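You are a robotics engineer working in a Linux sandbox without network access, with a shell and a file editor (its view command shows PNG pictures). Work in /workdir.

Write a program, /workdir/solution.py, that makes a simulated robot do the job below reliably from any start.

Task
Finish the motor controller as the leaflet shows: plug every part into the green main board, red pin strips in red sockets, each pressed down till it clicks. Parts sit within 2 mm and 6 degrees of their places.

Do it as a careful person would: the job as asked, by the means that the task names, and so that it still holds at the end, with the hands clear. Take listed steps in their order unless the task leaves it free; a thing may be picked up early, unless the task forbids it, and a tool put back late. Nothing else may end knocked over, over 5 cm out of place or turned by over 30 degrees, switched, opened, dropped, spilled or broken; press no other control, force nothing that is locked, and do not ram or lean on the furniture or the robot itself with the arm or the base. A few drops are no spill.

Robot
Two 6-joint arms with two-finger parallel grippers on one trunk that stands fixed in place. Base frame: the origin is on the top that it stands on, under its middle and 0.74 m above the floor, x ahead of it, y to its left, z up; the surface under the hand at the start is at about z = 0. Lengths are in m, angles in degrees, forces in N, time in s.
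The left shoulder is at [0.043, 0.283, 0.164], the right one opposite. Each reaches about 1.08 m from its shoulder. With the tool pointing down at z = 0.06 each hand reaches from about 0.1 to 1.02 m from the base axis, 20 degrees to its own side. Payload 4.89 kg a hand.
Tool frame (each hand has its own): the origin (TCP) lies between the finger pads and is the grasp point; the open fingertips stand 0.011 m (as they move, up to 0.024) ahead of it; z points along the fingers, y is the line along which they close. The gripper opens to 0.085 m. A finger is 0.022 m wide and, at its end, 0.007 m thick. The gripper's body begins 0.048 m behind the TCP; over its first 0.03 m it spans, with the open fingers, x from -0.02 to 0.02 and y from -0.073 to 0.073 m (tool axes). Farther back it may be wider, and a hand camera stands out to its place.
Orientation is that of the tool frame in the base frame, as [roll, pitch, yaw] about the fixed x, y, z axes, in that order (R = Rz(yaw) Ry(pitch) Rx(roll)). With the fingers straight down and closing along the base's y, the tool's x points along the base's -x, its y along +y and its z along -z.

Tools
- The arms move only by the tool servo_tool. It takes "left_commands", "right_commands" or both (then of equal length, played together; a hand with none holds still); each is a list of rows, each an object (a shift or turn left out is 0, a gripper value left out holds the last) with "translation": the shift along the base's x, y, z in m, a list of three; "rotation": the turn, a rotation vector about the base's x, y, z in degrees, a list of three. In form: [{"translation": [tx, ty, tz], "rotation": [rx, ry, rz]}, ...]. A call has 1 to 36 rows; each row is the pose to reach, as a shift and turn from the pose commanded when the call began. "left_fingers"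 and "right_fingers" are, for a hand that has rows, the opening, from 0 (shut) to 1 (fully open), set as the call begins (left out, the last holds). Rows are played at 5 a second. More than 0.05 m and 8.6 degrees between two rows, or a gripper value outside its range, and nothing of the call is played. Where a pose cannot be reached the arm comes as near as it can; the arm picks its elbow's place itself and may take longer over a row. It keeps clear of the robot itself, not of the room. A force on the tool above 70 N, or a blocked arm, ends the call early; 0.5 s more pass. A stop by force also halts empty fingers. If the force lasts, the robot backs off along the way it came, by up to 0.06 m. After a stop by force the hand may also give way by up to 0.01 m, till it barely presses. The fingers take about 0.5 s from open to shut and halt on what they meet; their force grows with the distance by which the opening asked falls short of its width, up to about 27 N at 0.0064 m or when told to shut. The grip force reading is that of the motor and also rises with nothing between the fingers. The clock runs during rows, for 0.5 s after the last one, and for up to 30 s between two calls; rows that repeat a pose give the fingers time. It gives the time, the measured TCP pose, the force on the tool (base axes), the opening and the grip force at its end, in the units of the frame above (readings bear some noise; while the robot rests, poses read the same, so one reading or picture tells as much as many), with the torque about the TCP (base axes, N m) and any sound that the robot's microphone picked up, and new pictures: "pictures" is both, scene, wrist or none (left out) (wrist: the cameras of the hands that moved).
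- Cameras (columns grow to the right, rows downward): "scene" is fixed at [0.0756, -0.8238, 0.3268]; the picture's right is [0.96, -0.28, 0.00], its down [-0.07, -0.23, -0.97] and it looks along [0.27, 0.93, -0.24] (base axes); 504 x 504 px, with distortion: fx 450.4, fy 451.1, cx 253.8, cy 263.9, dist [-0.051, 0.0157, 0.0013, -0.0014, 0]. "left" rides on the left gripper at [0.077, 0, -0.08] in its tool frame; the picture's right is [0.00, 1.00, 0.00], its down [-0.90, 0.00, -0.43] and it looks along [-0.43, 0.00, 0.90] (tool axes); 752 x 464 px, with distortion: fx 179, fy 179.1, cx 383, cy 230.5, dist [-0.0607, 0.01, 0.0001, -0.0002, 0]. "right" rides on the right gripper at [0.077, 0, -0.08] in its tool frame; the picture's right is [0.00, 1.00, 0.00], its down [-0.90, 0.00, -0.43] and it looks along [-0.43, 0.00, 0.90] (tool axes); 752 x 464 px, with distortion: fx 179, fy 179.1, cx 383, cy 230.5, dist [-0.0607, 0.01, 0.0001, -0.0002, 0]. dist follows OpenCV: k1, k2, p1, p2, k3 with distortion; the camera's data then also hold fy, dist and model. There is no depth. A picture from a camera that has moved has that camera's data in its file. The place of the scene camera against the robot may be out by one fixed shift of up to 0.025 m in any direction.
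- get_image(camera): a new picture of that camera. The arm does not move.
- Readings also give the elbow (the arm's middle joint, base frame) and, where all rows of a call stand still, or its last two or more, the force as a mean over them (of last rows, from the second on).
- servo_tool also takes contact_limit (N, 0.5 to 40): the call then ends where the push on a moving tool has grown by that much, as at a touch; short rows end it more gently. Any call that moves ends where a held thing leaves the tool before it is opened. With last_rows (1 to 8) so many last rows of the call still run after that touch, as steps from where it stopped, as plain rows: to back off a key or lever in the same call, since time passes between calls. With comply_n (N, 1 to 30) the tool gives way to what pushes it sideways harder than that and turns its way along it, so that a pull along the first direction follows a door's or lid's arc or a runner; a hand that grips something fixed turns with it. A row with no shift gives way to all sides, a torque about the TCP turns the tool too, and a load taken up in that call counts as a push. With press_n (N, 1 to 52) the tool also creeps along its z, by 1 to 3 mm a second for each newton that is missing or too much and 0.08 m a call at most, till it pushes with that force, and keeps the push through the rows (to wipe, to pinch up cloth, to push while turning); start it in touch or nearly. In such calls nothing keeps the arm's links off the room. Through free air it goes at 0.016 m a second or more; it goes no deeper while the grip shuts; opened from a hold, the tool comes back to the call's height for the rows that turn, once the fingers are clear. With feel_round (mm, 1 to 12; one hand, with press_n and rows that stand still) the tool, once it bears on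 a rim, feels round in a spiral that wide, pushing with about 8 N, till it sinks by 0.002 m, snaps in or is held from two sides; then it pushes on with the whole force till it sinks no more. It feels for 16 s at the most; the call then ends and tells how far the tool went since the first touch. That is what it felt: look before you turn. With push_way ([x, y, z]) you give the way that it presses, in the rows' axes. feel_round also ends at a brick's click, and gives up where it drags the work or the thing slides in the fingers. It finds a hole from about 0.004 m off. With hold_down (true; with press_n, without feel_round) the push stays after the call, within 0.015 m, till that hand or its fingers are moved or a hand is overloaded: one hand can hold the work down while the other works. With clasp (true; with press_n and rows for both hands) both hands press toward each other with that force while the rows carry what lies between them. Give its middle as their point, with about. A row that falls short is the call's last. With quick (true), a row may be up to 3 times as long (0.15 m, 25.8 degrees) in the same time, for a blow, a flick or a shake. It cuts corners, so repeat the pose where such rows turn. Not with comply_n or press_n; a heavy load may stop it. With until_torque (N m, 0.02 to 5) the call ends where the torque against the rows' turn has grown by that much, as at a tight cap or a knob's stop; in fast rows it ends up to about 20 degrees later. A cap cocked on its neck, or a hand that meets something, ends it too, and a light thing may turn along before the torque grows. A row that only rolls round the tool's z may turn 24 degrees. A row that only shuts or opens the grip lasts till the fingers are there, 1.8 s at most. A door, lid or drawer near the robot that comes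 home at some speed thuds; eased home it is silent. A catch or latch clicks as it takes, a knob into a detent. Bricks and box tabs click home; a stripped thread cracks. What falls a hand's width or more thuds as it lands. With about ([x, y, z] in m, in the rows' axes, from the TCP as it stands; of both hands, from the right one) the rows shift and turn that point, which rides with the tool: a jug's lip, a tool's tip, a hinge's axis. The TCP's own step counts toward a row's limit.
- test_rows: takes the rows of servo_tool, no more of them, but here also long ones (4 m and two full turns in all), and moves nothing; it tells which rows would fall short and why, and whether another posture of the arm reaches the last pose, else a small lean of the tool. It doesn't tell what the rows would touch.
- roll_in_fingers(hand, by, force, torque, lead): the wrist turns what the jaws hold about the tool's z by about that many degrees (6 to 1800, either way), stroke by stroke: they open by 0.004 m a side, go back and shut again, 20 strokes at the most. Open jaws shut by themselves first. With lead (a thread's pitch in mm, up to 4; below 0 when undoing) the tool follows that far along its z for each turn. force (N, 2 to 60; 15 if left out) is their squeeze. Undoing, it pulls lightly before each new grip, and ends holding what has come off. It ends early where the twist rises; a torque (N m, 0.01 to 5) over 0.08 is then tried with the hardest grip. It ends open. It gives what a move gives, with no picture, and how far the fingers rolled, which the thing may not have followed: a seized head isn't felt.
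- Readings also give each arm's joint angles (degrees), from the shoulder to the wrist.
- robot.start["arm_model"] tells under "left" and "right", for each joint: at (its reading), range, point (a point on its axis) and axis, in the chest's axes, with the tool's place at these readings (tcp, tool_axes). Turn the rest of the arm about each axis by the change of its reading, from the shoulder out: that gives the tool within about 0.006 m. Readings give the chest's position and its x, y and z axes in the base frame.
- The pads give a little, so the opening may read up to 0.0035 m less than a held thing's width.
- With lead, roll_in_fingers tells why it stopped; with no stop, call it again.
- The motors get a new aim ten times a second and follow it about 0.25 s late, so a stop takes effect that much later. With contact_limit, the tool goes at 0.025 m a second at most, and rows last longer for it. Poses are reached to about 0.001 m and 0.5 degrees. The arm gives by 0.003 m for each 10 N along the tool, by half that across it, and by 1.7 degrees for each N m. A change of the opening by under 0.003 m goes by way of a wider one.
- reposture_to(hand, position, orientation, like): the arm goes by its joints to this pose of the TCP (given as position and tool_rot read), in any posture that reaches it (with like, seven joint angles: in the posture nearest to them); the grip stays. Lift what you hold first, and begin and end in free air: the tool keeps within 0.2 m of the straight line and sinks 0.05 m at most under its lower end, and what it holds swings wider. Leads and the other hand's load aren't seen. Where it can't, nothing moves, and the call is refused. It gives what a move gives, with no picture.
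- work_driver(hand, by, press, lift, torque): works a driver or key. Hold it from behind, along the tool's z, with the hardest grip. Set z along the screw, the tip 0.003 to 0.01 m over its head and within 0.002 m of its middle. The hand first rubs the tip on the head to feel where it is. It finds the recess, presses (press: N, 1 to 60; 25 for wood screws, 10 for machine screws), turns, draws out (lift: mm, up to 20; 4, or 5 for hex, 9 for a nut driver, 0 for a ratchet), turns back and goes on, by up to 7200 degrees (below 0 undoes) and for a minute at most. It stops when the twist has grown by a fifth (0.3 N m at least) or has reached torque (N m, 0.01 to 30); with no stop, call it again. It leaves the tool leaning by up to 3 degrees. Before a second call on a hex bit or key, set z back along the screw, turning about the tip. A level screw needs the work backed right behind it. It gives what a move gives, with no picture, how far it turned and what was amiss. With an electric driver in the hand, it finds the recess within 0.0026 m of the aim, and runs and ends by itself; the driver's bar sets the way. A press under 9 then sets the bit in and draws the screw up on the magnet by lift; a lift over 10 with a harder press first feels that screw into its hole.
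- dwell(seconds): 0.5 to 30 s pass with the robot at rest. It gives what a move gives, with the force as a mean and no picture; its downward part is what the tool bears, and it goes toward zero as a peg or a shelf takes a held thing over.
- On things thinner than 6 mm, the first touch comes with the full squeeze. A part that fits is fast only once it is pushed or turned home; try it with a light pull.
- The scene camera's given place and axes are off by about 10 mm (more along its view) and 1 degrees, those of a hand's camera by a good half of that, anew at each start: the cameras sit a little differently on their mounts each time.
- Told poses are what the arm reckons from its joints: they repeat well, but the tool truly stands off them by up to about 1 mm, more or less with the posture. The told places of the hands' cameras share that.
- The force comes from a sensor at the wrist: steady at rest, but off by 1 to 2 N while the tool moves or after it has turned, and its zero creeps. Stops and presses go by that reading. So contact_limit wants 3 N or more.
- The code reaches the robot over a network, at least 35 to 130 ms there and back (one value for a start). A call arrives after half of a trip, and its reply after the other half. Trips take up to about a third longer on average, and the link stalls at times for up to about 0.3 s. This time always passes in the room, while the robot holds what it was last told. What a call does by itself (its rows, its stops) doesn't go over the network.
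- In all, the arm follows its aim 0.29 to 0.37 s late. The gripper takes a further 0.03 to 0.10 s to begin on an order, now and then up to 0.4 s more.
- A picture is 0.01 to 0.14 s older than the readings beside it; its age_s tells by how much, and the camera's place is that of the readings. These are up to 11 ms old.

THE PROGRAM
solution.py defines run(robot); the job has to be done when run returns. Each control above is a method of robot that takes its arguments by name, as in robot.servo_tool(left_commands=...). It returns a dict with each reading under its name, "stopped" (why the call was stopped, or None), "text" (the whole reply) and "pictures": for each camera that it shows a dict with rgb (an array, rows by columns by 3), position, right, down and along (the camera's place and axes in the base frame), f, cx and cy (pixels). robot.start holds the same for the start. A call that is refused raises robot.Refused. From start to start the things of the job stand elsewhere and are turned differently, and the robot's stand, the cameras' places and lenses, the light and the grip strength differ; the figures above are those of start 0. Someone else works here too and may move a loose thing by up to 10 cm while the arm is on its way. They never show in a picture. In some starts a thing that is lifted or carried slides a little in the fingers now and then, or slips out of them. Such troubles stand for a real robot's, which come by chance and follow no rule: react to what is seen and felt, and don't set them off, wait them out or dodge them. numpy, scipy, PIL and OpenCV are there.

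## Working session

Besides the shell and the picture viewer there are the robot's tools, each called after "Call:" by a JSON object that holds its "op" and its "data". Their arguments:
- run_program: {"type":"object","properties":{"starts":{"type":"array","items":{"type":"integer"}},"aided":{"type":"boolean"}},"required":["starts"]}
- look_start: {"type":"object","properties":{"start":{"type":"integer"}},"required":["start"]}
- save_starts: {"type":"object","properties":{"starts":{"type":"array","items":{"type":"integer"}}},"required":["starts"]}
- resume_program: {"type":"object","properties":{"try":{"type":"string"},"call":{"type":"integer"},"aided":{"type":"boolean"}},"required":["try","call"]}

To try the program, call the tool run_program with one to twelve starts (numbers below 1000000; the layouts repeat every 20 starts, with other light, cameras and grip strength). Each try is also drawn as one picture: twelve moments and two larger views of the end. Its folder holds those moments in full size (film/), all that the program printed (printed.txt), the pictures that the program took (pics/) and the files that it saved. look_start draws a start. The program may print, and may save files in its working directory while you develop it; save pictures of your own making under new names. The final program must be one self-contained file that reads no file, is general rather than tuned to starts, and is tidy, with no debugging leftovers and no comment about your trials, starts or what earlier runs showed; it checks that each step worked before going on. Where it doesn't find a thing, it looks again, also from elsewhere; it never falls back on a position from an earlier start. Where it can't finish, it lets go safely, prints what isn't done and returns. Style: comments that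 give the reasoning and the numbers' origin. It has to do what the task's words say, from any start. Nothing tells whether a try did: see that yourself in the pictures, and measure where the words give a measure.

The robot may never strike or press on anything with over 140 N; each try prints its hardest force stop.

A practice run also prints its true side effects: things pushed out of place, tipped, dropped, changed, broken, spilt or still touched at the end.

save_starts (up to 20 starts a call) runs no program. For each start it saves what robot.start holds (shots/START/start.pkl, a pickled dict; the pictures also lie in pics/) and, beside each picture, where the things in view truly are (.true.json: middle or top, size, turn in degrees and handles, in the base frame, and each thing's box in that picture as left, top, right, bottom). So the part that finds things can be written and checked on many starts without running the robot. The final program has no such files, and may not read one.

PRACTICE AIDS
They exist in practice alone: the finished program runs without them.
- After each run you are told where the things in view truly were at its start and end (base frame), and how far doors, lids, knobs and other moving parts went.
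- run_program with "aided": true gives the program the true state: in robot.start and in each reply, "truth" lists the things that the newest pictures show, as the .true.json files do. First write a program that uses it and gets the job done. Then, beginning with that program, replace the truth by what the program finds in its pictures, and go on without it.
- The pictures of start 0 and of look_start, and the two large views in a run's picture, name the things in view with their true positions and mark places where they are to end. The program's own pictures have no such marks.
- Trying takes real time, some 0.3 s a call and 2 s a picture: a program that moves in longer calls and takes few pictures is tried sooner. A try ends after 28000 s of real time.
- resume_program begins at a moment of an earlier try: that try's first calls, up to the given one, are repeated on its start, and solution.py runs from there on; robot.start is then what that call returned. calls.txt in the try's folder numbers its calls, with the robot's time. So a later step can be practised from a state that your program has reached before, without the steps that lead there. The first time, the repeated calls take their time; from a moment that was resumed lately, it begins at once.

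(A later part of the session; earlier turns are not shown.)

```bash
cd /workdir; cat src/35*.py src/40*.py
```

```text
# ------------------------------------------------------------------ loose parts

GROUNDS = [3 * PAINT[name] + 2 for name in ("wood", "mat", "plate", "green")]     # faces that parts may lie on
PART_HEIGHT = 7          # of a loose part's middle above the ground, roughly
ODD = 0.07               # colour difference from the ground beyond grain and soft shadows


class Sight:
    """A view beside what it would show without the loose parts: each pixel's nearest known colour."""

    def __init__(self, view, things):
        self.view, self.things = view, things
        face = Window(view, (0, 0), view.size, 1).draw(things)[1]
        rgb = blurred(view.rgb, 0.8).astype(np.float32)
        green = (face == 3 * PAINT["green"] + 2) & (view.free > 0)
        if green.any():      # The board is glossy; what is brighter than the rest of it and wider than a part is glare.
            board = cv2.morphologyEx(green.astype(np.uint8), cv2.MORPH_CLOSE, np.ones((31, 31)))[..., None]
            broad = cv2.morphologyEx(cv2.medianBlur(view.rgb, 9), cv2.MORPH_OPEN, np.ones((23, 23)))
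            rgb = np.maximum(rgb - board * np.maximum(broad - np.percentile(rgb[green], 30, axis=0), 0), 0.3 * rgb)
        self.seen = seen = view.tints(rgb)
        self.bare = seen.copy()
        self.odd = np.where((face >= 0) & (view.free > 0), np.float32(9), np.float32(0))
        for number in np.unique(face[face >= 0]):
            region = (face == number).astype(np.uint8)
            near = np.nonzero(cv2.dilate(region, np.ones((5, 5))))
            inner = cv2.erode(region, np.ones((5, 5)))[1::4, 1::4, None].astype(np.float32)
            if number in GROUNDS and inner.sum() > 30:
                tint, light, trust = self.ground(inner)[near], (0.85, 1.0), 1.0
            else:
                tint, light, trust = PAINT_TINTS[number // 3], (0.25, 1.5), 0.6
            gain = np.clip((seen[near] * tint).sum(-1) / (tint * tint).sum(-1), *light)
            gap = trust * (seen[near] - gain[:, None] * tint)
            size = np.linalg.norm(gap, axis=1)
            self.bare[near] = np.where((size < self.odd[near])[:, None], seen[near] - gap, self.bare[near])
            self.odd[near] = np.minimum(self.odd[near], size)

    def ground(self, region):
        """A broad face's own colour: its local mean, with less and less regard to what differs from it."""
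        small = self.seen[1::4, 1::4]
        usual = ground = np.median(small[region[..., 0] > 0], axis=0)
        for width in (18, 10, 7):
            weight = region / (1 + ((small - ground) ** 2).sum(-1, keepdims=True) / 0.04 ** 2) ** 2
            ground = (blurred(weight * small, width) + 1e-4 * usual) / (blurred(weight, width) + 1e-4)
        return cv2.resize(ground, self.seen.shape[1::-1])

    @cached_property
    def blobs(self):
        """Place and steepness of the ray for each odd area, or for each piece of one too big for a part."""
        mask = cv2.morphologyEx((self.odd > ODD).astype(np.uint8), cv2.MORPH_CLOSE, np.ones((3, 3)))
        labels = cv2.connectedComponents(cv2.morphologyEx(mask, cv2.MORPH_OPEN, np.ones((4, 4))))[1]
        blobs = []
        for v, u in ndimage.value_indices(labels, ignore_value=0).values():
            spots = np.c_[u, v]
            height = ground_height(self.things, self.view.on_level(spots.mean(0), SOCKET_TOP)) + PART_HEIGHT
            place, *sides = self.view.on_level(spots.mean(0) + [[0, 0], [1, 0], [0, 1]], height)
            ray = self.view.pose[:3, 3] - place
            steep = ray[2] / np.linalg.norm(ray)
            area = len(spots) * np.linalg.norm(np.cross(*(sides - place))) * steep
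            # A fuse shows 45 square mm at the least, the processor board 800 at the most.
            if 45 < area < 4000 and steep > 0.6:
                blobs.append((place, steep))
                if area > 900:
                    along = spots @ np.linalg.eigh(np.cov(spots.T))[1][:, 1]
                    for piece in np.array_split(spots[np.argsort(along)], int(area / 450)):
                        blobs.append((self.view.on_level(piece.mean(0), height), steep))
        return blobs

    def spot(self, place):
        """Where this view shows what another has at the place; they differ if it lies higher than supposed."""
        nearest = min((at for at, _ in self.blobs), key=lambda at: span(at, place), default=place)
        return nearest if span(nearest, place) < 20 else place


def ground_height(things, place):
    """The height of the highest broad face under a place."""
    heights = [0.0]
    for shape, T in things:
        at = apply(inv(T), place)[:2]
        under = (shape.low[:, :2] < at).all(1) & (at < shape.high[:, :2]).all(1) & np.isin(3 * shape.paint + 2, GROUNDS)
        heights += list(shape.high[under, 2] + T[2, 3])
    return max(heights)


def crossing(views, points):
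    """The point nearest to the rays from each view through its point."""
    across, eyes = [], []
    for view, point in zip(views, points):
        ray = point - view.pose[:3, 3]
        across.append(np.eye(3) - np.outer(ray, ray) / (ray @ ray) * 0.999)
        eyes.append(across[-1] @ point)
    return np.linalg.solve(sum(across), sum(eyes))


@dataclass(eq=False)
class Hint:
    """A place at which something seems to lie."""
    place: np.ndarray
    odds: np.ndarray         # how well each kind suits it

    def promise(self, kind):
        own = self.odds[KINDS.index(kind)]
        return own * (max(own, 0) / self.odds.max()) ** 8


@dataclass(eq=False)
class Lump:
    """A part that lies loose."""
    kind: Kind
    pose: np.ndarray
    likeness: float = 1.0

    @property
    def place(self):
        return apply(self.pose, self.kind.shape.middle)

    def enters(self, seat):
        """Whether its pins are in that socket already; if it has clicked in, a pull would lift the board."""
        T = inv(seat) @ self.pose
        return span(T[:3, 3], (0, 0)) < 2.2 and abs(T[2, 3]) < 4 and lean(T) < 15 and (
            abs(heading(T)) < 20 or PAINT["rose"] not in self.kind.shape.paint)


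class Album:
    """Small pictures of every kind of part from all sides, to tell roughly what lies somewhere and how."""
    CELL, SIDE, COUNT = 2.0, 26, 200     # mm a cell; cells that span the longest part; sides about 14 degrees apart

    def __init__(self):
        i = np.arange(self.COUNT)
        self.turns = [turn(x=x) @ turn(z=z) for x, z in zip(np.degrees(np.arccos(1 - (2 * i + 1) / self.COUNT)), 137.508 * i)]
        middle, far = (self.SIDE - 1) / 2, 170
        blank = dict(rgb=np.zeros((self.SIDE, self.SIDE, 3)), position=(0, 0, -far / 1000), right=(1, 0, 0),
                     down=(0, 1, 0), along=(0, 0, 1), f=far / self.CELL, cx=middle, cy=middle)
        window = Window(View(blank, Camera(), ()), (0, 0), (self.SIDE, self.SIDE), RAYS)
        pictures, covers = [], []
        for kind in KINDS:
            for R in self.turns:
                faces, shares = window.shares(window.draw([(kind.shape, R @ shift(*-kind.shape.middle))])[1], 0.7)
                lit = np.where(faces % 3 == np.abs(R[2, :3]).argmax(), np.float32(1), np.float32(SIDE_LIGHT))
                pictures.append((shares * lit @ PAINT_TINTS[faces // 3]).ravel())
                covers.append(shares.sum(-1).ravel())
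        self.covers, self.pictures = np.array(covers), np.array(pictures)
        self.covered = self.pictures * self.covers.repeat(3, 1)
        self.power = (self.pictures ** 2).sum(1, keepdims=True)

    def match(self, sight, place, play):
        """Tries all pictures in all turns within so many cells of a place.

        Returns by how much each (kind, try) lessens the squared colour error, and what gives a try's pose.
        """
        facing = shift(*place) @ turn(*swing(UP, place - sight.view.pose[:3, 3]))
        planes = [facing @ turn(z=z) for z in range(0, 360, 15)]
        cells = row(self.SIDE + 2 * play, self.CELL)
        flat = np.stack(np.meshgrid(cells, cells, 0), -1)[:, :, 0]
        spots = sight.view.pixels(np.vstack([apply(plane, flat) for plane in planes])).astype(np.float32)
        seen, bare = (blurred(cv2.remap(image, spots, None, cv2.INTER_LINEAR, borderMode=cv2.BORDER_REPLICATE), 0.5)
                      for image in (sight.seen, sight.bare))
        # Most of what is merely darker than the ground is taken for shadow.
        bare *= 0.35 + 0.65 * np.clip((seen * bare).sum(-1) / ((bare * bare).sum(-1) + 1e-6), 0.5, 1)[..., None]
        tries = list(itertools.product(range(len(planes)), range(2 * play + 1), range(2 * play + 1)))

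        def crops(image):
            return np.array([image[k * len(cells) + v:][:self.SIDE, u:u + self.SIDE].ravel() for k, v, u in tries]).T

        # With a part the place shows light * picture + (1 - cover) * bare; the light is solved for.
        common = self.pictures @ crops(seen - bare) + self.covered @ crops(bare)
        light = np.clip(common / self.power, 0.65, 1.4)
        gains = (light * (2 * common - light * self.power) - 2 * self.covers @ crops(((seen - bare) * bare).sum(-1))
                 - self.covers ** 2 @ crops((bare ** 2).sum(-1)))

        def pose_of(kind, number):
            k, v, u = tries[number % len(tries)]
            return (planes[k] @ shift((u - play) * self.CELL, (v - play) * self.CELL)
                    @ self.turns[number // len(tries)] @ shift(*-kind.shape.middle))

        return gains.reshape(len(KINDS), -1), pose_of

    def hints(self, sights, wanted):
        """What seems to lie at wanted places, each thing as the clearest look shows it; the clearest first."""
        found = [(Hint(place, self.match(sight, place, 1)[0].max(1)), steep)
                 for sight in sights for place, steep in sight.blobs if wanted(place)]
        hints = []
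        for hint, steep in sorted(found, key=lambda pair: -pair[0].odds.max() * pair[1] ** 2):
            if hint.odds.max() > 0.03 and all(span(hint.place, other.place) > 12 for other in hints):
                hints.append(hint)
        return hints

    def guesses(self, sights, place, things, wanted):
        """The likeliest kinds and poses of what lies near a place, the wanted kind among them."""
        matches = [(sight.view, *self.match(sight, sight.spot(place), 3)) for sight in sights]
        odds = np.array([gains.max(1) / max(gains.max(), 0.03) for _, gains, _ in matches])
        out = []
        for k in {*np.argsort(-odds.sum(0))[:2], *odds.argmax(1), KINDS.index(wanted)}:
            kind, middle = KINDS[k], KINDS[k].shape.middle
            pair = [matches[i] for i in np.argsort(-odds[:, k])[:2]]
            centre = crossing([view for view, _, _ in pair],
                              [apply(pose_of(kind, gains[k].argmax()), middle) for _, gains, pose_of in pair])
            poses = []
            for view, gains, pose_of in pair:
                enough = len(poses) + 5 + 2 * (kind is wanted)
                best = np.argpartition(-gains[k], 300)[:300]
                for number in best[np.argsort(-gains[k, best])]:
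                    T = pose_of(kind, number)
                    if len(poses) < enough and all(np.trace(T[:3, :3].T @ other[:3, :3]) < 2.6 for other in poses):
                        poses.append(T)
                        # Along its ray, a guess lies where the views agree or where it rests on the ground.
                        at = apply(T, middle)
                        ray = (at - view.pose[:3, 3]) / (at[2] - view.pose[2, 3])
                        rises = [ground_height(things, at) - kind.shape.foot(T), centre[2] - at[2]]
                        out += [(kind, shift(*ray * rise) @ T) for rise in rises[:1 + (3 < rises[1] - rises[0] < 40)]]
        return out

    def identify(self, sights, place, things, wanted):
        """What lies near a place and exactly how, from close views."""
        guesses = self.guesses(sights, place, things, wanted)
        for soften, fine, rounds, keep in ((1.2, 1, 3, 8), (0.7, 2, 5, 2), (0.3, RAYS, 5, 1)):
            # All guesses are judged on the same pixels.
            frame = Shape([(0, corner, corner, False) for kind, T in guesses for corner in apply(T, kind.shape.hull)])
            patches = [Patch(sight.view, frame, pose(), things, 3, fine) for sight in sights]
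            fits = []
            for kind, T in guesses:
                for patch in patches:
                    patch.shape = kind.shape
                fits.append((kind, refine(patches, T, (6, 6, 6, 30, 30, 30), soften=soften, firm=0.3, rounds=rounds)))
            fits.sort(key=lambda fit: fit[1].misfit)
            guesses = [(kind, fit.pose) for kind, fit in fits[:keep]]
            if keep > 1:
                guesses += [(kind, flat) for kind, T in guesses[:keep // 2]
                            for flat in itertools.islice(resting(kind, T, things, 35), 1)]
            if keep == 2:
                guesses += [(guesses[0][0], twin) for twin in twins(*guesses[0])]
        kind, T = guesses[0]
        likeness = np.median([Patch(sight.view, kind.shape, T, things).likeness(T) for sight in sights])
        return Lump(kind, settled(kind, T, things), likeness)


def resting(kind, T, things, within):
    """The poses, within an angle of T, in which the part lies flat on the ground; the steadiest first."""
    middle = apply(T, kind.shape.middle)
    for side in kind.shape.sides @ T[:3, :3].T:
        if -side[2] > np.cos(np.radians(within)):
            flat = shift(*middle) @ turn(*swing(side, -UP)) @ shift(*-middle) @ T
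            yield shift(z=ground_height(things, middle) - kind.shape.foot(flat)) @ flat


def settled(kind, T, things):
    """A pose that nearly has the part lie flat on the ground, made exact."""
    return next((flat for flat in resting(kind, T, things, 8) if abs(apply(flat - T, kind.shape.middle)[2]) < 2), T)


def locate(view, kind, guess, things, frame, spread, light=LIGHT):
    """A part's pose near a guess, from one view, and its likeness there."""
    T = guess
    for soften, margin, fine in ((1.5, 10, 1), (0.3, 5, RAYS)):
        patch = Patch(view, kind.shape, T, things, margin, fine, light)
        T = refine([patch], T, spread, guess, soften, 0.03 + soften / 5, frame=frame).pose
    return T, patch.likeness(T)


def drift(view, kind, guess, seen, steady):
    """How far a part's middle is from the guess. One view hardly tells distance, so it's taken to be none along steady."""
    was, now = (apply(T, kind.shape.middle) for T in (guess, seen))
    ray = now - view.pose[:3, 3]
    return now - was - ray * ((now - was) @ steady) / (ray @ steady)


def colours_at(view, points):
    spots = view.pixels(points).astype(np.float32)
    return view.tints(cv2.remap(view.rgb, spots, None, cv2.INTER_LINEAR))


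def pin_yaw(shows):
    """How far the buzzer's two pins are turned from its x, from side views (view, its pose); None if they don't show.

    The pins are two thin streaks below the body; their spacing in each view depends on the yaw.
    """
    yaws, across = np.arange(-90, 90), row(201, 0.1)
    scores = np.zeros(len(yaws))
    for view, T in shows:
        x, y, _ = apply(inv(T), view.pose[:3, 3])
        facing = np.degrees(np.arctan2(y, x))
        strip = np.stack(np.meshgrid(0, across, np.linspace(-4.3, -2.3, 9)), -1)[:, 0]
        profile = colours_at(view, apply(T @ turn(z=facing), strip))
        streaks = np.linalg.norm(np.median(profile - ndimage.median_filter(profile, (35, 1, 1)), axis=1), axis=1)
        angles = np.radians(yaws - facing)[:, None]
        pins = np.max([np.exp(-(across - r * np.sin(angles) / (1 - r * np.cos(angles) / np.hypot(x, y))) ** 2 / 0.3)
                       for r in row(2, 7.6)], axis=0)
        pins /= np.linalg.norm(pins, axis=1, keepdims=True)
        slid = np.array([np.roll(streaks, step) for step in range(-25, 26)])     # the grip is known to 2.5 mm
        scores += (pins @ slid.T).max(1) / (np.linalg.norm(streaks) + 1e-9)
    return yaws[scores.argmax()] if scores.max() > 0.53 * len(shows) else None       # mere grain correlates by 0.4


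def hole_yaw(shows):
    """0 or 180, by whether the terminal block's grey wire holes show on the side that faces the camera."""
    view, T = shows[len(shows) // 2]
    side = np.sign(apply(inv(T), view.pose[:3, 3])[1])
    face = np.stack(np.meshgrid(row(40, 0.3), 6.5 * side, np.linspace(6.5, 13, 20)), -1)[0]
    orange = np.linalg.norm(colours_at(view, apply(T, face))[..., 1:], axis=-1)
    holes = (orange < 0.5 * np.percentile(orange, 80)).mean() > 0.12     # they make up a third of that band
    return 0 if holes == (side < 0) else 180


def twins(kind, T):
    """The other poses in which the part's body fills the same room: half a turn away, or rolled if it is round."""
    shape = kind.shape
    body = shift(*np.average(shape.low + shape.high, 0, np.prod(shape.high - shape.low, 1)) / 2)
    rolls = range(0, 180, 30) if shape.round[0] else (0, 180)
    return [T @ body @ turn(x=flip) @ turn(z=roll) @ inv(body) for flip, roll in grid((0, 180), rolls)[1:]]
# ------------------------------------------------------------------ arms

ROW_SHIFT, ROW_TURN, ROW_COUNT = 48, 7.8, 36     # just within servo_tool's limits
FULL_OPENING = 85
WRIST = 242              # from the TCP back to the last two joints
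CARRY = 68               # a seated relay, the tallest thing on the mat, ends 10 mm lower
CAMERA = (77, 0, -80)    # in the tool frame
TOUCH = 4                # N, safely above the force sensor's drift in motion
GIVE = 0.36              # mm that the arm yields to each newton


class Trouble(Exception):
    """A step didn't work out; whoever catches this looks again and starts anew."""


@dataclass
class Load:
    """A part in a hand."""
    kind: Kind
    pose: np.ndarray         # in the tool frame
    width: float             # the opening with which it was gripped
    inspected: bool = False


class Arm:
    def __init__(self, side, start):
        self.side, self.sign = side, 1 if side == "left" else -1
        self.shoulder = np.add(start["chest position"], start["arm_model"][side]["point"][0]) * 1000
        self.rest = tool_down(480, 380 * self.sign, 440)     # high above all that the other arm does
        self.camera, self.load = Camera(), None
        self.blind = False       # whether its pictures are too washed out to be of use
        self.read(start)
        self.aim = self.pose     # the commanded pose, to which rows refer

    def read(self, reply):
        axes = Rotation.from_euler("xyz", reply[self.side + "_tool_rot"], degrees=True).as_matrix()
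        self.pose = pose(np.array(reply[self.side + "_position"]) * 1000, axes)
        self.opening = float(np.clip(reply[self.side + "_opening"] * 1000, 0, FULL_OPENING))
        self.force = np.array(reply[self.side + "_force"])

    def bearing(self, T):
        """Which way the arm points; its wrist lies 127 mm beside its plane."""
        x, y, _ = T[:3, 3] - WRIST * T[:3, 2] - self.shoulder
        return np.degrees(np.arctan2(y, x) + self.sign * np.arcsin(min(1, 127 / np.hypot(x, y))))

    def reaches(self, T, spare):
        """Whether the arm can take this pose in its usual posture, clear of itself and the table, with so many mm to spare."""
        sideways = turn(z=self.bearing(T))[:3, 1]
        link = np.cross(T[:3, 2], sideways)      # along the 100 mm between the first two wrist joints
        if np.linalg.norm(link) < 0.5:           # near the pose in which two wrist axes line up
            return False
        link /= np.linalg.norm(link)
        wrist = T[:3, 3] - WRIST * T[:3, 2]
        joint = wrist - 100 * link
        stretch = np.linalg.norm(np.cross(joint - self.shoulder, sideways))
        return (160 + spare < stretch < 795 - spare and span(wrist, self.shoulder) > 232 + spare and joint[2] > 105 + spare
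                and T[:3, 0] @ link < np.cos(np.radians(7 + spare / 2)))     # the last joint lacks 10 degrees of a full turn

    def coordinates(self, T):
        """Place, tilt and yaw, the yaw within the half turn to either side that the last joint allows."""
        tilted = turn(*swing(-UP, T[:3, 2]))
        x, y, _ = np.cross(T[:3, 2], turn(z=self.bearing(T))[:3, 1]) @ tilted[:3, :3]
        middle = np.degrees(np.arctan2(y, x))
        return np.r_[T[:3, 3], swing(-UP, T[:3, 2])[:2], middle + wrap(heading(inv(tilted) @ T @ DOWN) - middle)]

    def raised(self, T):
        """The pose, lifted till hand and load pass over everything on the mat."""
        foot = min(hand_shape(30).foot(T), self.load.kind.shape.foot(T @ self.load.pose) if self.load else np.inf)
        return shift(z=max(0, CARRY - foot)) @ T

    def path(self, way):
        """One pose for each row on the way from the first of these poses through the others."""
        marks = [self.coordinates(T) for T in way]
        out = []
        for a, b in zip(marks, marks[1:]):
            def between(share):
                q = a + share * (b - a)
                return shift(*q[:3]) @ turn(*q[3:5]) @ turn(z=q[5]) @ DOWN

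            eighths = [between(share) for share in np.linspace(0, 1, 9)]
            rows = 8 * np.max([np.divide(apart(A, B), (ROW_SHIFT, ROW_TURN)) for A, B in zip(eighths, eighths[1:])])
            out += map(between, np.linspace(0, 1, int(rows) + 2)[1:])
        return out

    def rows(self, poses):
        return {self.side + "_commands": [
            dict(translation=((T - self.aim)[:3, 3] / 1000).tolist(), rotation=turn_between(self.aim, T).tolist())
            for T in poses]}


class Rig:
    """Both arms, and the calls that move them."""

    def __init__(self, robot):
        self.robot = robot
        self.arms = [Arm(side, robot.start) for side in ("left", "right")]
        self.clicked = False     # whether a click was heard since this was last reset
        self.popped = False      # the same for the pop with which a part comes loose
        self.last_held = None    # where a hand last had a part

    def other(self, arm):
        return self.arms[arm is self.arms[0]]

    def looker(self, y):
        """The arm that looks at things on this side: the near one, unless its camera is of no use."""
        near = self.arms[int(y < 0)]
        return self.other(near) if near.blind else near

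    def play(self, pieces, opening, options):
        """One call. Returns whether it ended early; raises Trouble unless that was asked for or is harmless."""
        call = dict(options)
        for arm, poses in pieces.items():
            call.update(arm.rows(poses))
            if opening is not None:
                call[arm.side + "_fingers"] = float(np.clip(opening / FULL_OPENING, 0, 1))
        try:
            reply = self.robot.servo_tool(**call)
        except self.robot.Refused as refusal:
            raise Trouble(f"a move was refused: {refusal}") from refusal
        text, stopped = reply["text"], bool(reply["stopped"])
        heard = " ".join(line for line in text.splitlines() if line.startswith("heard"))
        self.clicked |= "snap" in heard or "click" in heard
        self.popped |= "pop" in heard
        for arm in self.arms:
            arm.read(reply)
        for arm, poses in pieces.items():
            # A pose is reached with some scatter, so the reading only trims the commanded pose unless it is far off.
            astray = stopped or np.max(np.divide(apart(poses[-1], arm.pose), (1.2, 0.9))) > 1
            arm.aim = arm.pose if astray else nudged(poses[-1], 0.25 * step_between(poses[-1], arm.pose))
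        for arm in filter(lambda arm: arm.load, self.arms):
            self.last_held = arm.pose[:3, 3]
            if arm.opening < 1.5:
                name, arm.load = arm.load.kind.name, None
                raise Trouble(f"the {name} slipped out of the fingers")
        if "out of reach" in text:
            raise Trouble("a pose was out of reach")
        if stopped and not options and "left the tool" not in text:
            raise Trouble(f"the arm was stopped: {reply['stopped']}")
        return stopped

    def move(self, ways, opening=None, **options):
        """Moves each arm through its poses; returns whether one of the options ended the move early."""
        paths = {arm: arm.path([arm.aim, *way]) for arm, way in ways.items()}
        count = max(map(len, paths.values())) + 1        # the last pose twice, as the arm follows late
        for first in range(0, count, ROW_COUNT):
            pieces = {arm: (path + path[-1:] * count)[first:min(count, first + ROW_COUNT)] for arm, path in paths.items()}
            if self.play(pieces, opening, options):
                # A plain move goes on from where it was interrupted.
                return bool(options) or self.move(
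                    {arm: path[np.argmin([sum(apart(T, arm.aim)) for T in path]):] for arm, path in paths.items()}, opening)
        return False

    def go(self, arm, *way, **how):
        return self.move({arm: way}, **how)

    def grip(self, arm, opening):
        self.go(arm, arm.aim, opening=opening)

    def creep(self, arm, goal):
        """Goes straight on till it touches; a stop takes 0.3 s, so rows of 0.8 mm keep the push within some 8 N."""
        steps = np.linspace(arm.aim[:3, 3], goal[:3, 3], min(int(apart(arm.aim, goal)[0] / 0.8) + 2, ROW_COUNT))
        self.play({arm: [placed(goal, place) for place in (*steps[1:], steps[-1])]}, None, dict(contact_limit=TOUCH))

    def press(self, arm, force, **feel):
        """Pushes straight down, and takes the push off again so that the hand won't lunge when it lets go."""
        before = arm.force[2]
        stopped = self.play({arm: [arm.aim] * 5}, None, dict(press_n=force, push_way=[0, 0, -1], **feel))
        if not stopped:
            arm.aim = shift(z=-GIVE * max(0, arm.force[2] - before)) @ arm.pose
            self.go(arm, arm.pose)

    def look(self, arm):
        picture = self.robot.get_image(camera=arm.side)["pictures"][arm.side]
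        return View(picture, arm.camera, [(hand_shape(a.opening), a.pose) for a in self.arms])
```

```bash
cd /workdir; cat src/45*.py src/50*.py src/55*.py
```

```text
# ------------------------------------------------------------------ grasps

ROOMY = 8.0              # mm; more clearance than this is worth no more
HANDOVER = 0.8           # what a change of hands takes off a plan's score
PAD_HALF = 11            # half a finger's width
PLAY = 4.0               # mm between each open finger and a part that is to be taken
LET_GO = 2.0             # the same for a part that has been put down


class Boxes:
    """The solids of some things as turned boxes, without pins and prints."""

    def __init__(self, things):
        rows = [(apply(T, (low + high) / 2), T[:3, :3].T, (high - low) / 2)
                for shape, T in things for _, low, high, _ in shape.solids if (high - low).min() > 1]
        self.centres, self.axes, self.halves = map(np.array, zip(*rows)) if rows else [np.zeros((0, 3))] * 3

    def clearance(self, shape, T, offsets=np.zeros((1, 3))):
        """The gap (by separating axes) between these boxes and the shape at T, for each offset in T's axes."""
        centres, halves = apply(T, (shape.low + shape.high) / 2), (shape.high - shape.low) / 2
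        slack = np.linalg.norm(offsets, axis=1).max() + ROOMY
        i, j = np.nonzero(np.linalg.norm(centres[:, None] - self.centres, axis=-1) - slack
                          < np.add.outer(np.linalg.norm(halves, axis=1), np.linalg.norm(self.halves, axis=1)))
        if not len(i):
            return np.full(len(offsets), ROOMY)
        theirs = self.axes[j] @ T[:3, :3]
        own = np.broadcast_to(np.eye(3), theirs.shape)
        axes = np.hstack([own, theirs, np.cross(own[:, :, None], theirs[:, None]).reshape(-1, 9, 3) + 1e-9])
        axes /= np.linalg.norm(axes, axis=-1, keepdims=True)
        extent = np.abs(axes) @ halves[i, :, None] + np.abs(axes @ theirs.transpose(0, 2, 1)) @ self.halves[j, :, None]
        between = axes @ ((centres[i] - self.centres[j]) @ T[:3, :3])[..., None]
        near = (np.abs(between) - extent).max((1, 2)) < slack
        return (np.abs(between[near] + axes[near] @ offsets.T) - extent[near]).max(1).min(0, initial=ROOMY)


def room_score(gap):
    """Scores add up like logarithms of chances. Hands are placed to about a mm, so gaps count from there."""
    return np.where(gap > 0.3, -1.5 * np.exp(-np.abs(gap) / 0.8) + 0.03 * (gap - ROOMY), -np.inf)


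@dataclass(eq=False)
class Grasp:
    """All grips on one handle with one attitude of the hand, which differ by an offset in the tool's axes."""
    frame: np.ndarray        # the tool in the part's frame
    width: float
    offsets: np.ndarray
    scores: np.ndarray

    def gaps(self, boxes, part, play):
        """The room that the boxes leave to each grip on the part at that pose."""
        return boxes.clearance(hand_shape(self.width, play), part @ self.frame, self.offsets)


def grasp_on(kind, number, yaw, pitch):
    _, low, high, is_round = kind.handles[number]
    axis = 1 if is_round else 1 - yaw // 90 % 2
    size = high - low
    frame = shift(*(low + high) / 2) @ turn(z=yaw) @ turn(y=pitch) @ DOWN @ shift(z=-tip_depth(size[axis]))

    # A grip is the better the more of the handle's face the pads cover, less their last 2.5 mm, which ride over an edge.
    face = np.array([4 if is_round else size[1 - axis], 0, size[2]])
    points = apply(inv(turn(y=pitch) @ DOWN), np.insert(grid(row(12, 1), row(12, 1)), 1, 0, axis=1) * face / 12)
    depth = points[:, 2].max()
    offsets = np.insert(grid(row(25, 1.5), np.arange(3 - depth, depth + 4, 0.5)), 1, 0, axis=1)
    side, tip = PAD_HALF - np.abs(points[:, 0] - offsets[:, :1]), offsets[:, 2:] - points[:, 2]
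    covered = np.clip(np.minimum(side, tip - 2), 0, 1).mean(1)
    share = covered * max(1, face[0] * face[2] / 110)
    offsets, share = offsets[share > 0.06], share[share > 0.06]
    scores = np.log(np.minimum(share, 1)) - 0.3 * (offsets[:, 0] / PAD_HALF) ** 2 - 0.01 * offsets[:, 2]
    if abs(pitch) < 50:      # tips that reach down beside the pins would meet the socket, or hide the buzzer's pins
        tips = apply(frame, offsets + (0, 0, tip_depth(size[axis])))[:, 2]
        scores += 0.3 * np.minimum(tips - (1.5 if is_round else -1), 0)
    grasp = Grasp(frame, size[axis], offsets, scores - kind.unease[axis])
    if number:               # the fingers have to stay clear of the wider handles
        grasp.scores += room_score(grasp.gaps(Boxes([(Shape(kind.handles[:number]), pose())]), pose(), PLAY) - 1.5)
    elif len(kind.handles) > 1:      # by the narrower one it is pushed home without the fingers meeting the socket
        grasp.scores -= 0.9
    return grasp


@cache
def grasps_of(kind):
    return [grasp_on(kind, number, yaw, pitch) for number, handle in enumerate(kind.handles)
            for yaw in range(0, 360, 30 if handle[3] else 90) for pitch in range(-180, 180, 15)]


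@dataclass
class Choice:
    """A grasp for one arm with a score for each of its offsets."""
    arm: Arm
    grasp: Grasp
    scores: np.ndarray
    taker: object = None     # the choice to which the part is then handed

    @property
    def score(self):
        return self.scores.max()

    @property
    def tool(self):
        """The best grip's tool pose in the part's frame."""
        return self.grasp.frame @ shift(*self.grasp.offsets[self.scores.argmax()])


def best(choices):
    return max((choice for choice in choices if np.isfinite(choice.score)), key=lambda choice: choice.score, default=None)


def tilt(T):
    """The tool's angle from straight down."""
    return 180 - lean(T)


def spread_score(giver, taker):
    """Hands meet best at right angles: closer, the wrists are in each other's way; wider, they near the table."""
    angle = lean(inv(giver) @ taker)
    return -((angle - 90) / 40) ** 2 if 70 < angle < 112 else -np.inf


def with_taker(give, take):
    """The giver's choice, scored with the best grip that each of its offsets leaves to the taker."""
    a, b = (np.flatnonzero(choice.scores > choice.score - 1.6) for choice in (give, take))
    a, b = a[::len(a) // 90 + 1], b[::len(b) // 90 + 1]
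    taker = Boxes([(hand_shape(take.grasp.width, PLAY), pose())])
    relative = inv(take.grasp.frame) @ give.grasp.frame
    offsets = give.grasp.offsets[a, None] - take.grasp.offsets[b] @ relative[:3, :3]
    gaps = taker.clearance(hand_shape(give.grasp.width, LET_GO), relative, offsets.reshape(-1, 3))
    pairs = np.full((len(give.scores), len(take.scores)), -np.inf)
    pairs[np.ix_(a, b)] = room_score(gaps.reshape(len(a), -1) - 0.5)
    pairs += give.scores[:, None] + take.scores + spread_score(give.grasp.frame, take.grasp.frame) - HANDOVER
    return Choice(give.arm, give.grasp, pairs.max(1), Choice(take.arm, take.grasp, pairs.max(0), take.taker))


# ------------------------------------------------------------------ the bench

HANDY = (380, 0, 0)      # a place that both arms reach with ease
SLIM = 25                # an opening with which the fingers hide little
BEHIND_LEAFLET = Shape(block("paper", (310, 440), (-200, 0), (155, 0)))
SURE = 0.4               # a likeness that prints, shadows and glare don't reach
KEEP_OUT = Shape(block("plate", 170, (0, 250), grid(60, row(2, 840))), block("plate", 140, (0, 700)))


class Bench:
    """What is known of the things on the table, the ways between them, and the looking that keeps it true."""

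    def __init__(self, rig):
        self.rig, self.board, self.album = rig, Board(), Album()
        self.mat = self.leaflet = None
        self.walls = Boxes([(KEEP_OUT, pose())])
        self.lumps, self.maybes, self.hints, self.duds = [], [], [], []
        self.surveys = 0

    def things(self, but=None):
        return [(TABLE, self.mat), (MAT, self.mat), (LEAFLET, self.leaflet), (TRUNK, pose()),
                (self.board.shape(), self.board.pose), *((lump.kind.shape, lump.pose) for lump in self.lumps if lump is not but)]

    # ---- ways

    def allows(self, arm, T, spare=8):
        """Whether the arm reaches the pose, clear of the trunk, the other arm's shoulder and the leaflet."""
        shoulder = self.rig.other(arm).shoulder
        return (arm.reaches(T, spare) and min(span(apply(T, (0, 0, z)), shoulder) for z in (0, -WRIST)) > 275 + spare
                and self.walls.clearance(hand_shape(30), T)[0] > 1 + spare / 4)

    def travel(self, arm, goal, opening=None, alone=True):
        """Up, across and down to a pose; with alone, the other arm first gets out of the way."""
        if alone:
            self.park(self.rig.other(arm))
        start, end = arm.raised(arm.aim), arm.raised(goal)
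        hubs = [tool_down(x, y * arm.sign, z) for x, y, z in ((400, 200, 110), (420, 100, 250))]
        for via in ([], *([placed(T, hub[:3, 3]) for T in (start, end)] for hub in hubs), hubs[1:]):
            across = [arm.raised(T) for T in arm.path([start, *via, end])]
            if all(self.allows(arm, T, 0) for T in across[1:-1]):
                return self.rig.go(arm, start, *across, goal, opening=opening)
        raise Trouble("there is no free way for the arm")

    def park(self, arm):
        if apart(arm.aim, arm.rest)[0] > 5:
            self.travel(arm, arm.rest, alone=False)

    def vantage(self, arm, x, y, z):
        """The pose nearest to this place in which the hand may point down."""
        for dx, dy in sorted(grid(range(-90, 300, 15), range(0, 400, 20)), key=np.linalg.norm):
            if self.allows(arm, T := tool_down(x + dx, y + dy * arm.sign, z)):
                return T
        raise Trouble("there is no place to look from")

    # ---- looking

    def look_left_and_right(self, x, y, z, between):
        rig, views = self.rig, []
        stands = [(rig.looker(side), self.vantage(rig.looker(side), x, y + side * between / 2, z)) for side in (1, -1)]
        if stands[0][0] is not stands[1][0]:
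            rig.move({arm: [T] for arm, T in stands}, SLIM)
        for arm, T in stands:
            if apart(arm.aim, T)[0] > 5:
                self.travel(arm, T, SLIM)
            views.append(rig.look(arm))
        return views

    def tour(self, mat):
        """Eight views that cover the mat and the table round it, from other places each time."""
        dx, dy, z = ((0, 0, 140), (-40, 60, 160), (20, -60, 190))[self.surveys % 3]
        self.surveys += 1
        return [view for x, y in ((170, 110), (-60, 110), (-60, -110), (170, -110))
                for view in self.look_left_and_right(mat[0, 3] + x + dx, mat[1, 3] + y + dy, z, 440)]

    def calibrate(self, arm, board):
        """Learns a camera's mount from the board, seen with the hand turned and leaning; returns the board's pose."""
        sightings = []
        for yaw, roll, aside in ((-110, 0, 0), (-60, 22, 50), (-20, 0, -70), (20, -22, 50), (70, 0, 0)):
            T = arm.raised(shift(*board[:3, 3]) @ turn(x=roll * arm.sign) @ turn(z=yaw * arm.sign) @ tool_down(45, aside, 60))
            if self.allows(arm, T):
                self.travel(arm, T)
                view = balance_brightness(self.rig.look(arm))
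                seen = fit_marks([view], self.board.landmarks(), self.board.search([view]), (10, 10, 8, 1, 1, 5))
                sightings += [] if seen is None else [(view, seen)]
        if len(sightings) < 3:
            raise Trouble("the main board wasn't found")
        return calibrate(arm.camera, sightings)

    def learn(self, attempt):
        """Finds board, mat and leaflet. The first look is from high up, as the leaflet's place isn't known yet."""
        whites = [(self.rig.look(arm).rgb.min(-1) > 245).mean() for arm in self.rig.arms]
        for arm, white in zip(self.rig.arms, whites):
            arm.blind = white > max(0.4 - 0.1 * attempt, min(whites))
        views = list(map(balance_brightness, self.look_left_and_right(450 - 40 * attempt, 0, 250, 560 - 50 * attempt)))
        board = self.board.search(views)
        lookers = [arm for arm in self.rig.arms if not arm.blind]
        for arm in lookers:
            self.board.pose = board = self.calibrate(arm, board)
            self.park(arm)
        views = self.tour(search_mat(views))
        self.follow_mat(views)
        for arm in lookers:
            balance_colours(arm.camera, views, self.things())
        self.take_stock(views)

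    def follow_mat(self, views):
        """Finds the mat, where it was if it is still there, and the leaflet behind it."""
        found = None if self.mat is None else fit_mat(views, self.mat)
        found = fit_mat(views, search_mat(views)) if found is None else found
        if found is None:
            raise Trouble("the mat wasn't found")
        self.mat, self.leaflet = found, find_leaflet(views, found)
        self.walls = Boxes([(KEEP_OUT, pose()), (BEHIND_LEAFLET, self.leaflet)])

    def in_front(self, place):
        """Whether a place on the table is in front of the leaflet or beside its foot, and off the robot's own feet."""
        _, across, ahead = apply(inv(self.leaflet), place)
        return ahead > (-45 if abs(across) > LEAFLET.size[1] / 2 else 0) and all(
            span(place, arm.shoulder) > 125 for arm in self.rig.arms)

    def take_stock(self, views):
        self.lumps, self.maybes = [], []
        things = self.things()
        self.hints = self.album.hints((Sight(view, things) for view in views), self.in_front)

    def survey(self):
        """Forgets the loose parts and looks at the whole table anew."""
        for arm in self.rig.arms:
            self.park(arm)
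        views = self.tour(self.mat)
        self.follow_mat(views)
        if not self.follow_board(views):
            self.look_at_board()
        self.take_stock(views)

    def follow_board(self, views):
        """The board lies loose: finds it where it was, or else wherever it has got to. Returns whether it did."""
        for lost in (False, True):
            guess = self.board.search(views) if lost else self.board.pose
            for view in sorted(views, key=lambda view: span(view.pose[:3, 3], guess[:3, 3]))[:2]:
                found = self.board.fit(view, guess)
                if found is not None:
                    self.board.pose = found
                    return True
        return False

    def look_at_board(self, arm=None):
        """A clear view of the whole board."""
        x, y, _ = self.board.pose[:3, 3]
        arm = arm or self.rig.looker(y)
        for dy, z in ((0, 110), (60, 140), (-60, 200)):
            self.travel(arm, self.vantage(arm, x + 60, y + dy * arm.sign, z))
            view = self.rig.look(arm)
            if self.follow_board([view]):
                return view
        raise Trouble("the main board isn't in sight")

    def examine(self, place, wanted):
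        """Looks closely at what lies at a place, or near enough to be in the fingers' way. Glare spoils one view of three at most."""
        def near(other):
            return span(other, place) < 55 and self.in_front(other)

        self.hints = [hint for hint in self.hints if span(hint.place, place) > 12]
        self.duds.append(place)
        arm = self.rig.looker(place[1])
        views = []
        for dy in (70, 0, -70):
            self.travel(arm, self.vantage(arm, place[0] + 15 + 25 * (self.surveys % 2), place[1] + dy * arm.sign, 92), SLIM)
            views.append(self.rig.look(arm))
        self.lumps = [lump for lump in self.lumps if not near(lump.place)]
        sights = [Sight(view, self.things()) for view in views]
        hints = self.album.hints(sights, near)
        aims = sorted((hint for hint in hints if span(hint.place, place) < 25), key=lambda hint: -hint.promise(wanted))[:2]
        for hint in aims + [hint for hint in hints if hint not in aims and hint.odds.max() > 0.25][:3]:
            if not self.explained(hint.place):
                lump = self.album.identify(sights, hint.place, self.things(), wanted)
                if not self.explained(lump.place) and not self.is_seated(lump):
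                    (self.lumps if lump.likeness > SURE else self.maybes).append(lump)
        self.hints = [hint for hint in self.hints if not self.explained(hint.place)]
        self.duds = [dud for dud in self.duds if not self.explained(dud)]

    def forget(self, lump):
        self.lumps, self.maybes = ([other for other in lumps if other is not lump] for lumps in (self.lumps, self.maybes))

    def explained(self, place):
        """Whether a known loose part is at the place."""
        return any(span(place, lump.place) < lump.kind.shape.size.max() / 2 + 1 for lump in self.lumps)

    def is_seated(self, lump):
        """Whether what was taken for a loose part is one that is plugged in already."""
        return any((np.abs(apply(inv(self.board.seat(site)), lump.place) - site.kind.shape.middle) < site.kind.shape.size / 2 - 2).all()
                   for site in self.board.sites if site.filled)

    def find(self, kind, last_seen=None):
        """A loose part of this kind: the likeliest places first, then from new views, with more patience and less doubt."""
        def promise(hint):
            nearness = 1 if last_seen is None else 1 + 4 * np.exp(-span(hint.place, last_seen) / 80)
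            return hint.promise(kind) * nearness * 0.1 ** sum(span(hint.place, dud) < 12 for dud in self.duds)

        for patience, enough in ((4, 0.3), (6, 0.2), (9, 0.1)):
            for _ in range(patience):
                if self.hints and all(lump.kind is not kind for lump in self.lumps):
                    self.examine(max(self.hints, key=promise).place, kind)
            found = [lump for lump in self.lumps + self.maybes if lump.kind is kind and lump.likeness > enough]
            if found:
                return max(found, key=lambda lump: lump.likeness)
            self.survey()
        raise Trouble("it is nowhere to be seen")

    def room_at(self, places, but=None):
        """How far each place is, seen from above, from holders, board and loose parts."""
        boxes = Boxes([(holder, self.mat) for holder in HOLDERS] + self.things(but)[4:])
        outside = np.abs(np.einsum("bij,pbj->pbi", boxes.axes, (places[:, None] - boxes.centres) * (1, 1, 0))) - boxes.halves
        above = boxes.centres[:, 2] + boxes.halves[:, 2] > places[:, 2:] + 2
        return np.where(above, np.linalg.norm(np.maximum(outside, 0), axis=2), np.inf).min(1)

    def foothold(self, arm):
        """Where the other hand, shut and leaning away, can hold down what lies under this one."""
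        other, hand, things = self.rig.other(arm), hand_shape(0), self.things()
        level = ground_height(things, arm.aim[:3, 3])
        boxes = Boxes([*things, (hand_shape(arm.opening), arm.aim)])
        for x, y in sorted(grid(row(15, 15), range(45, 200, 15)), key=np.linalg.norm):
            place = arm.aim[:3, 3] + (x, y * other.sign, 0)
            T = shift(*place) @ turn(x=-40 * other.sign) @ DOWN @ shift(z=-tip_depth(0))
            T = shift(z=level + 4 - hand.foot(T)) @ T
            if abs(ground_height(things, place) - level) < 1 and boxes.clearance(hand, T)[0] > 3 and self.allows(other, T):
                return T
        raise Trouble("it is stuck, and there is no room to hold down what it sticks in")

    def clear_places(self):
        """Places on the mat between the arms, those with the most room round them first."""
        places = apply(self.mat, np.insert(grid(row(21, 25), row(10, 25)), 2, MAT_TOP, axis=1))
        return places[np.argsort(np.linalg.norm(places - HANDY, axis=1) / 5 - np.minimum(self.room_at(places), 50))]




# ------------------------------------------------------------------ planning

HOVER = 30               # how far before a grip the hand takes its last look
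MAX_TILT = 52            # beyond this the forearm nears the table


class Planner:
    """Chooses the grips, with a change of hands or two if need be, that bring a part to one socket."""

    def __init__(self, bench, site):
        self.bench, self.site = bench, site
        self.tried = Counter()

    def all_choices(self):
        return [Choice(arm, grasp, grasp.scores - 0.4 * self.tried[arm, grasp])
                for arm in self.bench.rig.arms for grasp in grasps_of(self.site.kind)]

    def judged(self, choices, part, things, play, care):
        """The choices that suit the part at this pose, rescored; care is how much an upright hand matters."""
        (table, mat), (mat_shape, _), *others = things
        ground = Boxes([(Shape(table.solids, mat_shape.solids[:1]), mat)])
        around = Boxes([(Shape(mat_shape.solids[1:]), mat), *others])
        for choice in choices:
            arm, grasp = choice.arm, choice.grasp
            if tilt(part @ grasp.frame) > MAX_TILT:
                continue
            # The fingertips may touch the ground; a flat fuse is caught in no other way.
            room = room_score(grasp.gaps(around, part, play)) + np.where(grasp.gaps(ground, part, play) > -1, 0, -np.inf)
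            choice = Choice(arm, grasp, choice.scores + room)
            T = part @ choice.tool
            if np.isfinite(choice.score) and self.bench.allows(arm, T) and self.bench.allows(arm, T @ shift(z=-HOVER)):
                grazing = max(0, tilt(T @ turn(y=-36)) - 45)       # the camera sees the fingertips 36 degrees off the tool's z
                abroad = max(0, -arm.sign * T[1, 3] - 50)
                choice.scores -= care * ((tilt(T) / 45) ** 2 + (grazing / 25) ** 2) + (abroad / 250) ** 2 + 0.4 * arm.blind
                yield choice

    def at_socket(self, choices, short=3):
        """The choices with which the part goes into its socket but for so many mm, which a push can make up."""
        kind, board = self.site.kind, self.bench.board
        if kind.hides_yaw:                               # the other hand's camera has to look at it
            choices = [choice for choice in choices if not self.bench.rig.other(choice.arm).blind]
        if kind.hides_yaw and not kind.reversible:       # the pads mustn't cover the side that tells its yaw
            choices = [choice for choice in choices if abs(choice.grasp.frame[0, 1]) > 0.9]
        seat = board.seat(self.site) @ shift(z=short)
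        choices = list(self.judged(choices, seat, self.bench.things(self.lump), LET_GO, 0.9))
        for choice in choices:                           # from over its middle the camera sees most of the board
            choice.scores -= span(apply(seat @ choice.tool, CAMERA), board.pose[:3, 3]) / 400
        return choices

    def handed(self, givers, takers):
        """Each giver with the best of the few most promising takers that it can meet."""
        def can_meet(give, take):
            a, b = give.grasp.frame, take.grasp.frame
            askew = 0.3 < abs(a[:3, 1] @ b[:3, 1]) < 0.95    # four fingers fit on a part only crosswise or side by side
            return take.arm is not give.arm and spread_score(a, b) > -1 and not askew

        takers = sorted(takers, key=lambda choice: -choice.score)
        for give in givers:
            fitting = (take for take in takers if can_meet(give, take))
            if choice := best(with_taker(give, take) for take in itertools.islice(fitting, 6)):
                yield choice

    def plan(self, choices):
        """The best of these ways to hold the part, with the changes of hands that follow it."""
        plans = self.at_socket(choices, 3 if self.lump else 4.5)
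        choices = sorted(choices, key=lambda choice: -choice.score)
        takers = None
        for enough in (1.3, 5):      # one more change of hands is weighed only if the plans so far lose more than this
            if not choices or plans and best(plans).score > choices[0].score - enough:
                break
            takers = self.at_socket(self.all_choices()) if takers is None else list(self.handed(self.all_choices(), takers))
            plans += itertools.islice(self.handed(choices, takers), 14)
        return best(plans)

    def for_lump(self, lump):
        self.lump = lump
        picks = list(self.judged(self.all_choices(), lump.pose, self.bench.things(lump), PLAY, 0.5))
        return self.plan(picks) or best(picks)       # at worst it is only carried to where there is more room

    def for_load(self, arm):
        """What to do with the part in this hand; a reversible one is reckoned the way round that suits best."""
        load, self.lump = arm.load, None
        poses = [load.pose, load.pose @ turn(z=180)][:1 + load.kind.reversible]
        choice = self.plan([Choice(arm, Grasp(inv(T), load.width, np.zeros((1, 3)), np.zeros(1)), np.zeros(1)) for T in poses])
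        if not choice:
            raise Trouble("it can't be brought to its socket as it is held")
        load.pose = inv(choice.tool)
        return choice

    def shove(self, lump):
        """For a part that can't be gripped: arm, start and end of a push with shut fingers toward more room."""
        bench, shape, hand = self.bench, lump.kind.shape, hand_shape(0)
        around, part = Boxes(bench.things(lump)[1:]), Boxes([(shape, lump.pose)])
        foot = np.r_[lump.place[:2], shape.foot(lump.pose)]
        stands = np.array(list(itertools.product(range(-42, -8, 3), row(9, 3), (1, 3.5, 6, 9.5))))      # behind, aside, up
        options = []
        for number in range(24):
            frame = shift(*foot) @ turn(z=heading(bench.board.pose if foot[2] > 12 else bench.mat) + 15 * number)
            slides = np.outer(np.arange(0, 42, 3), frame[:3, 0])
            gaps = around.clearance(shape, shift(z=2) @ lump.pose, slides @ lump.pose[:3, :3])
            slides = slides[:max(2, np.cumprod(gaps > min(gaps[0], 0) - 1).sum())]
            gains = np.minimum(bench.room_at(foot + slides, lump), 30) - np.linalg.norm(foot + slides - HANDY, axis=1) / 4
            slide = slides[1 + gains[1:].argmax()]
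            for arm, yaw in itertools.product(bench.rig.arms, range(0, 360, 90)):
                tool = frame @ tool_down(0, 0, tip_depth(0), yaw)
                if not bench.allows(arm, tool):
                    continue
                ahead = frame[:3, 0] @ tool[:3, :3]
                offsets = stands @ (inv(tool) @ frame)[:3, :3].T
                before = part.clearance(hand, tool, offsets)
                meets = part.clearance(hand, tool, offsets + 7 * ahead) < -1.5
                room = np.min([around.clearance(hand, tool, offsets + step * ahead)
                               for step in np.linspace(0, np.linalg.norm(slide) + 3, 4)] + [before - 1], axis=0)
                scores = np.where(meets, room_score(room), -np.inf) - np.abs(stands[:, 1:]).sum(1) / 10
                start = tool @ shift(*offsets[scores.argmax()])
                if np.isfinite(scores.max()) and bench.allows(arm, start):
                    score = scores.max() + gains[1:].max() / 8 - self.tried[number] - apart(tool, DOWN)[1] / 500
                    options.append((score, number, arm, start, shift(*slide + 3 * frame[:3, 0]) @ start))
        if not options:
            raise Trouble("there is no room to grip it or to push it free")
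        _, number, *push = max(options, key=lambda option: option[0])
        self.tried[number] += 1
        return push

    def meeting(self, tools):
        """A pose of the part in which the two hands stand in a V, low over a clear place of the mat."""
        left, right = (tools[arm][:3, 2] for arm in self.bench.rig.arms)
        y, z = (v / np.linalg.norm(v) for v in (right - left, -right - left))
        upright = pose(axes=[np.cross(y, z), y, z]) @ shift(*-self.site.kind.shape.middle)
        for place, yaw in itertools.product(self.bench.clear_places()[:60], (0, 20, -20)):
            part = shift(*place) @ turn(z=yaw) @ upright
            part = shift(z=max((arm.raised(part @ tool) - part @ tool)[2, 3] for arm, tool in tools.items())) @ part
            if all(self.bench.allows(arm, part @ tool @ shift(z=-back)) for arm, tool in tools.items() for back in (0, 100)):
                return part
        raise Trouble("there is no place for the hands to meet")
```

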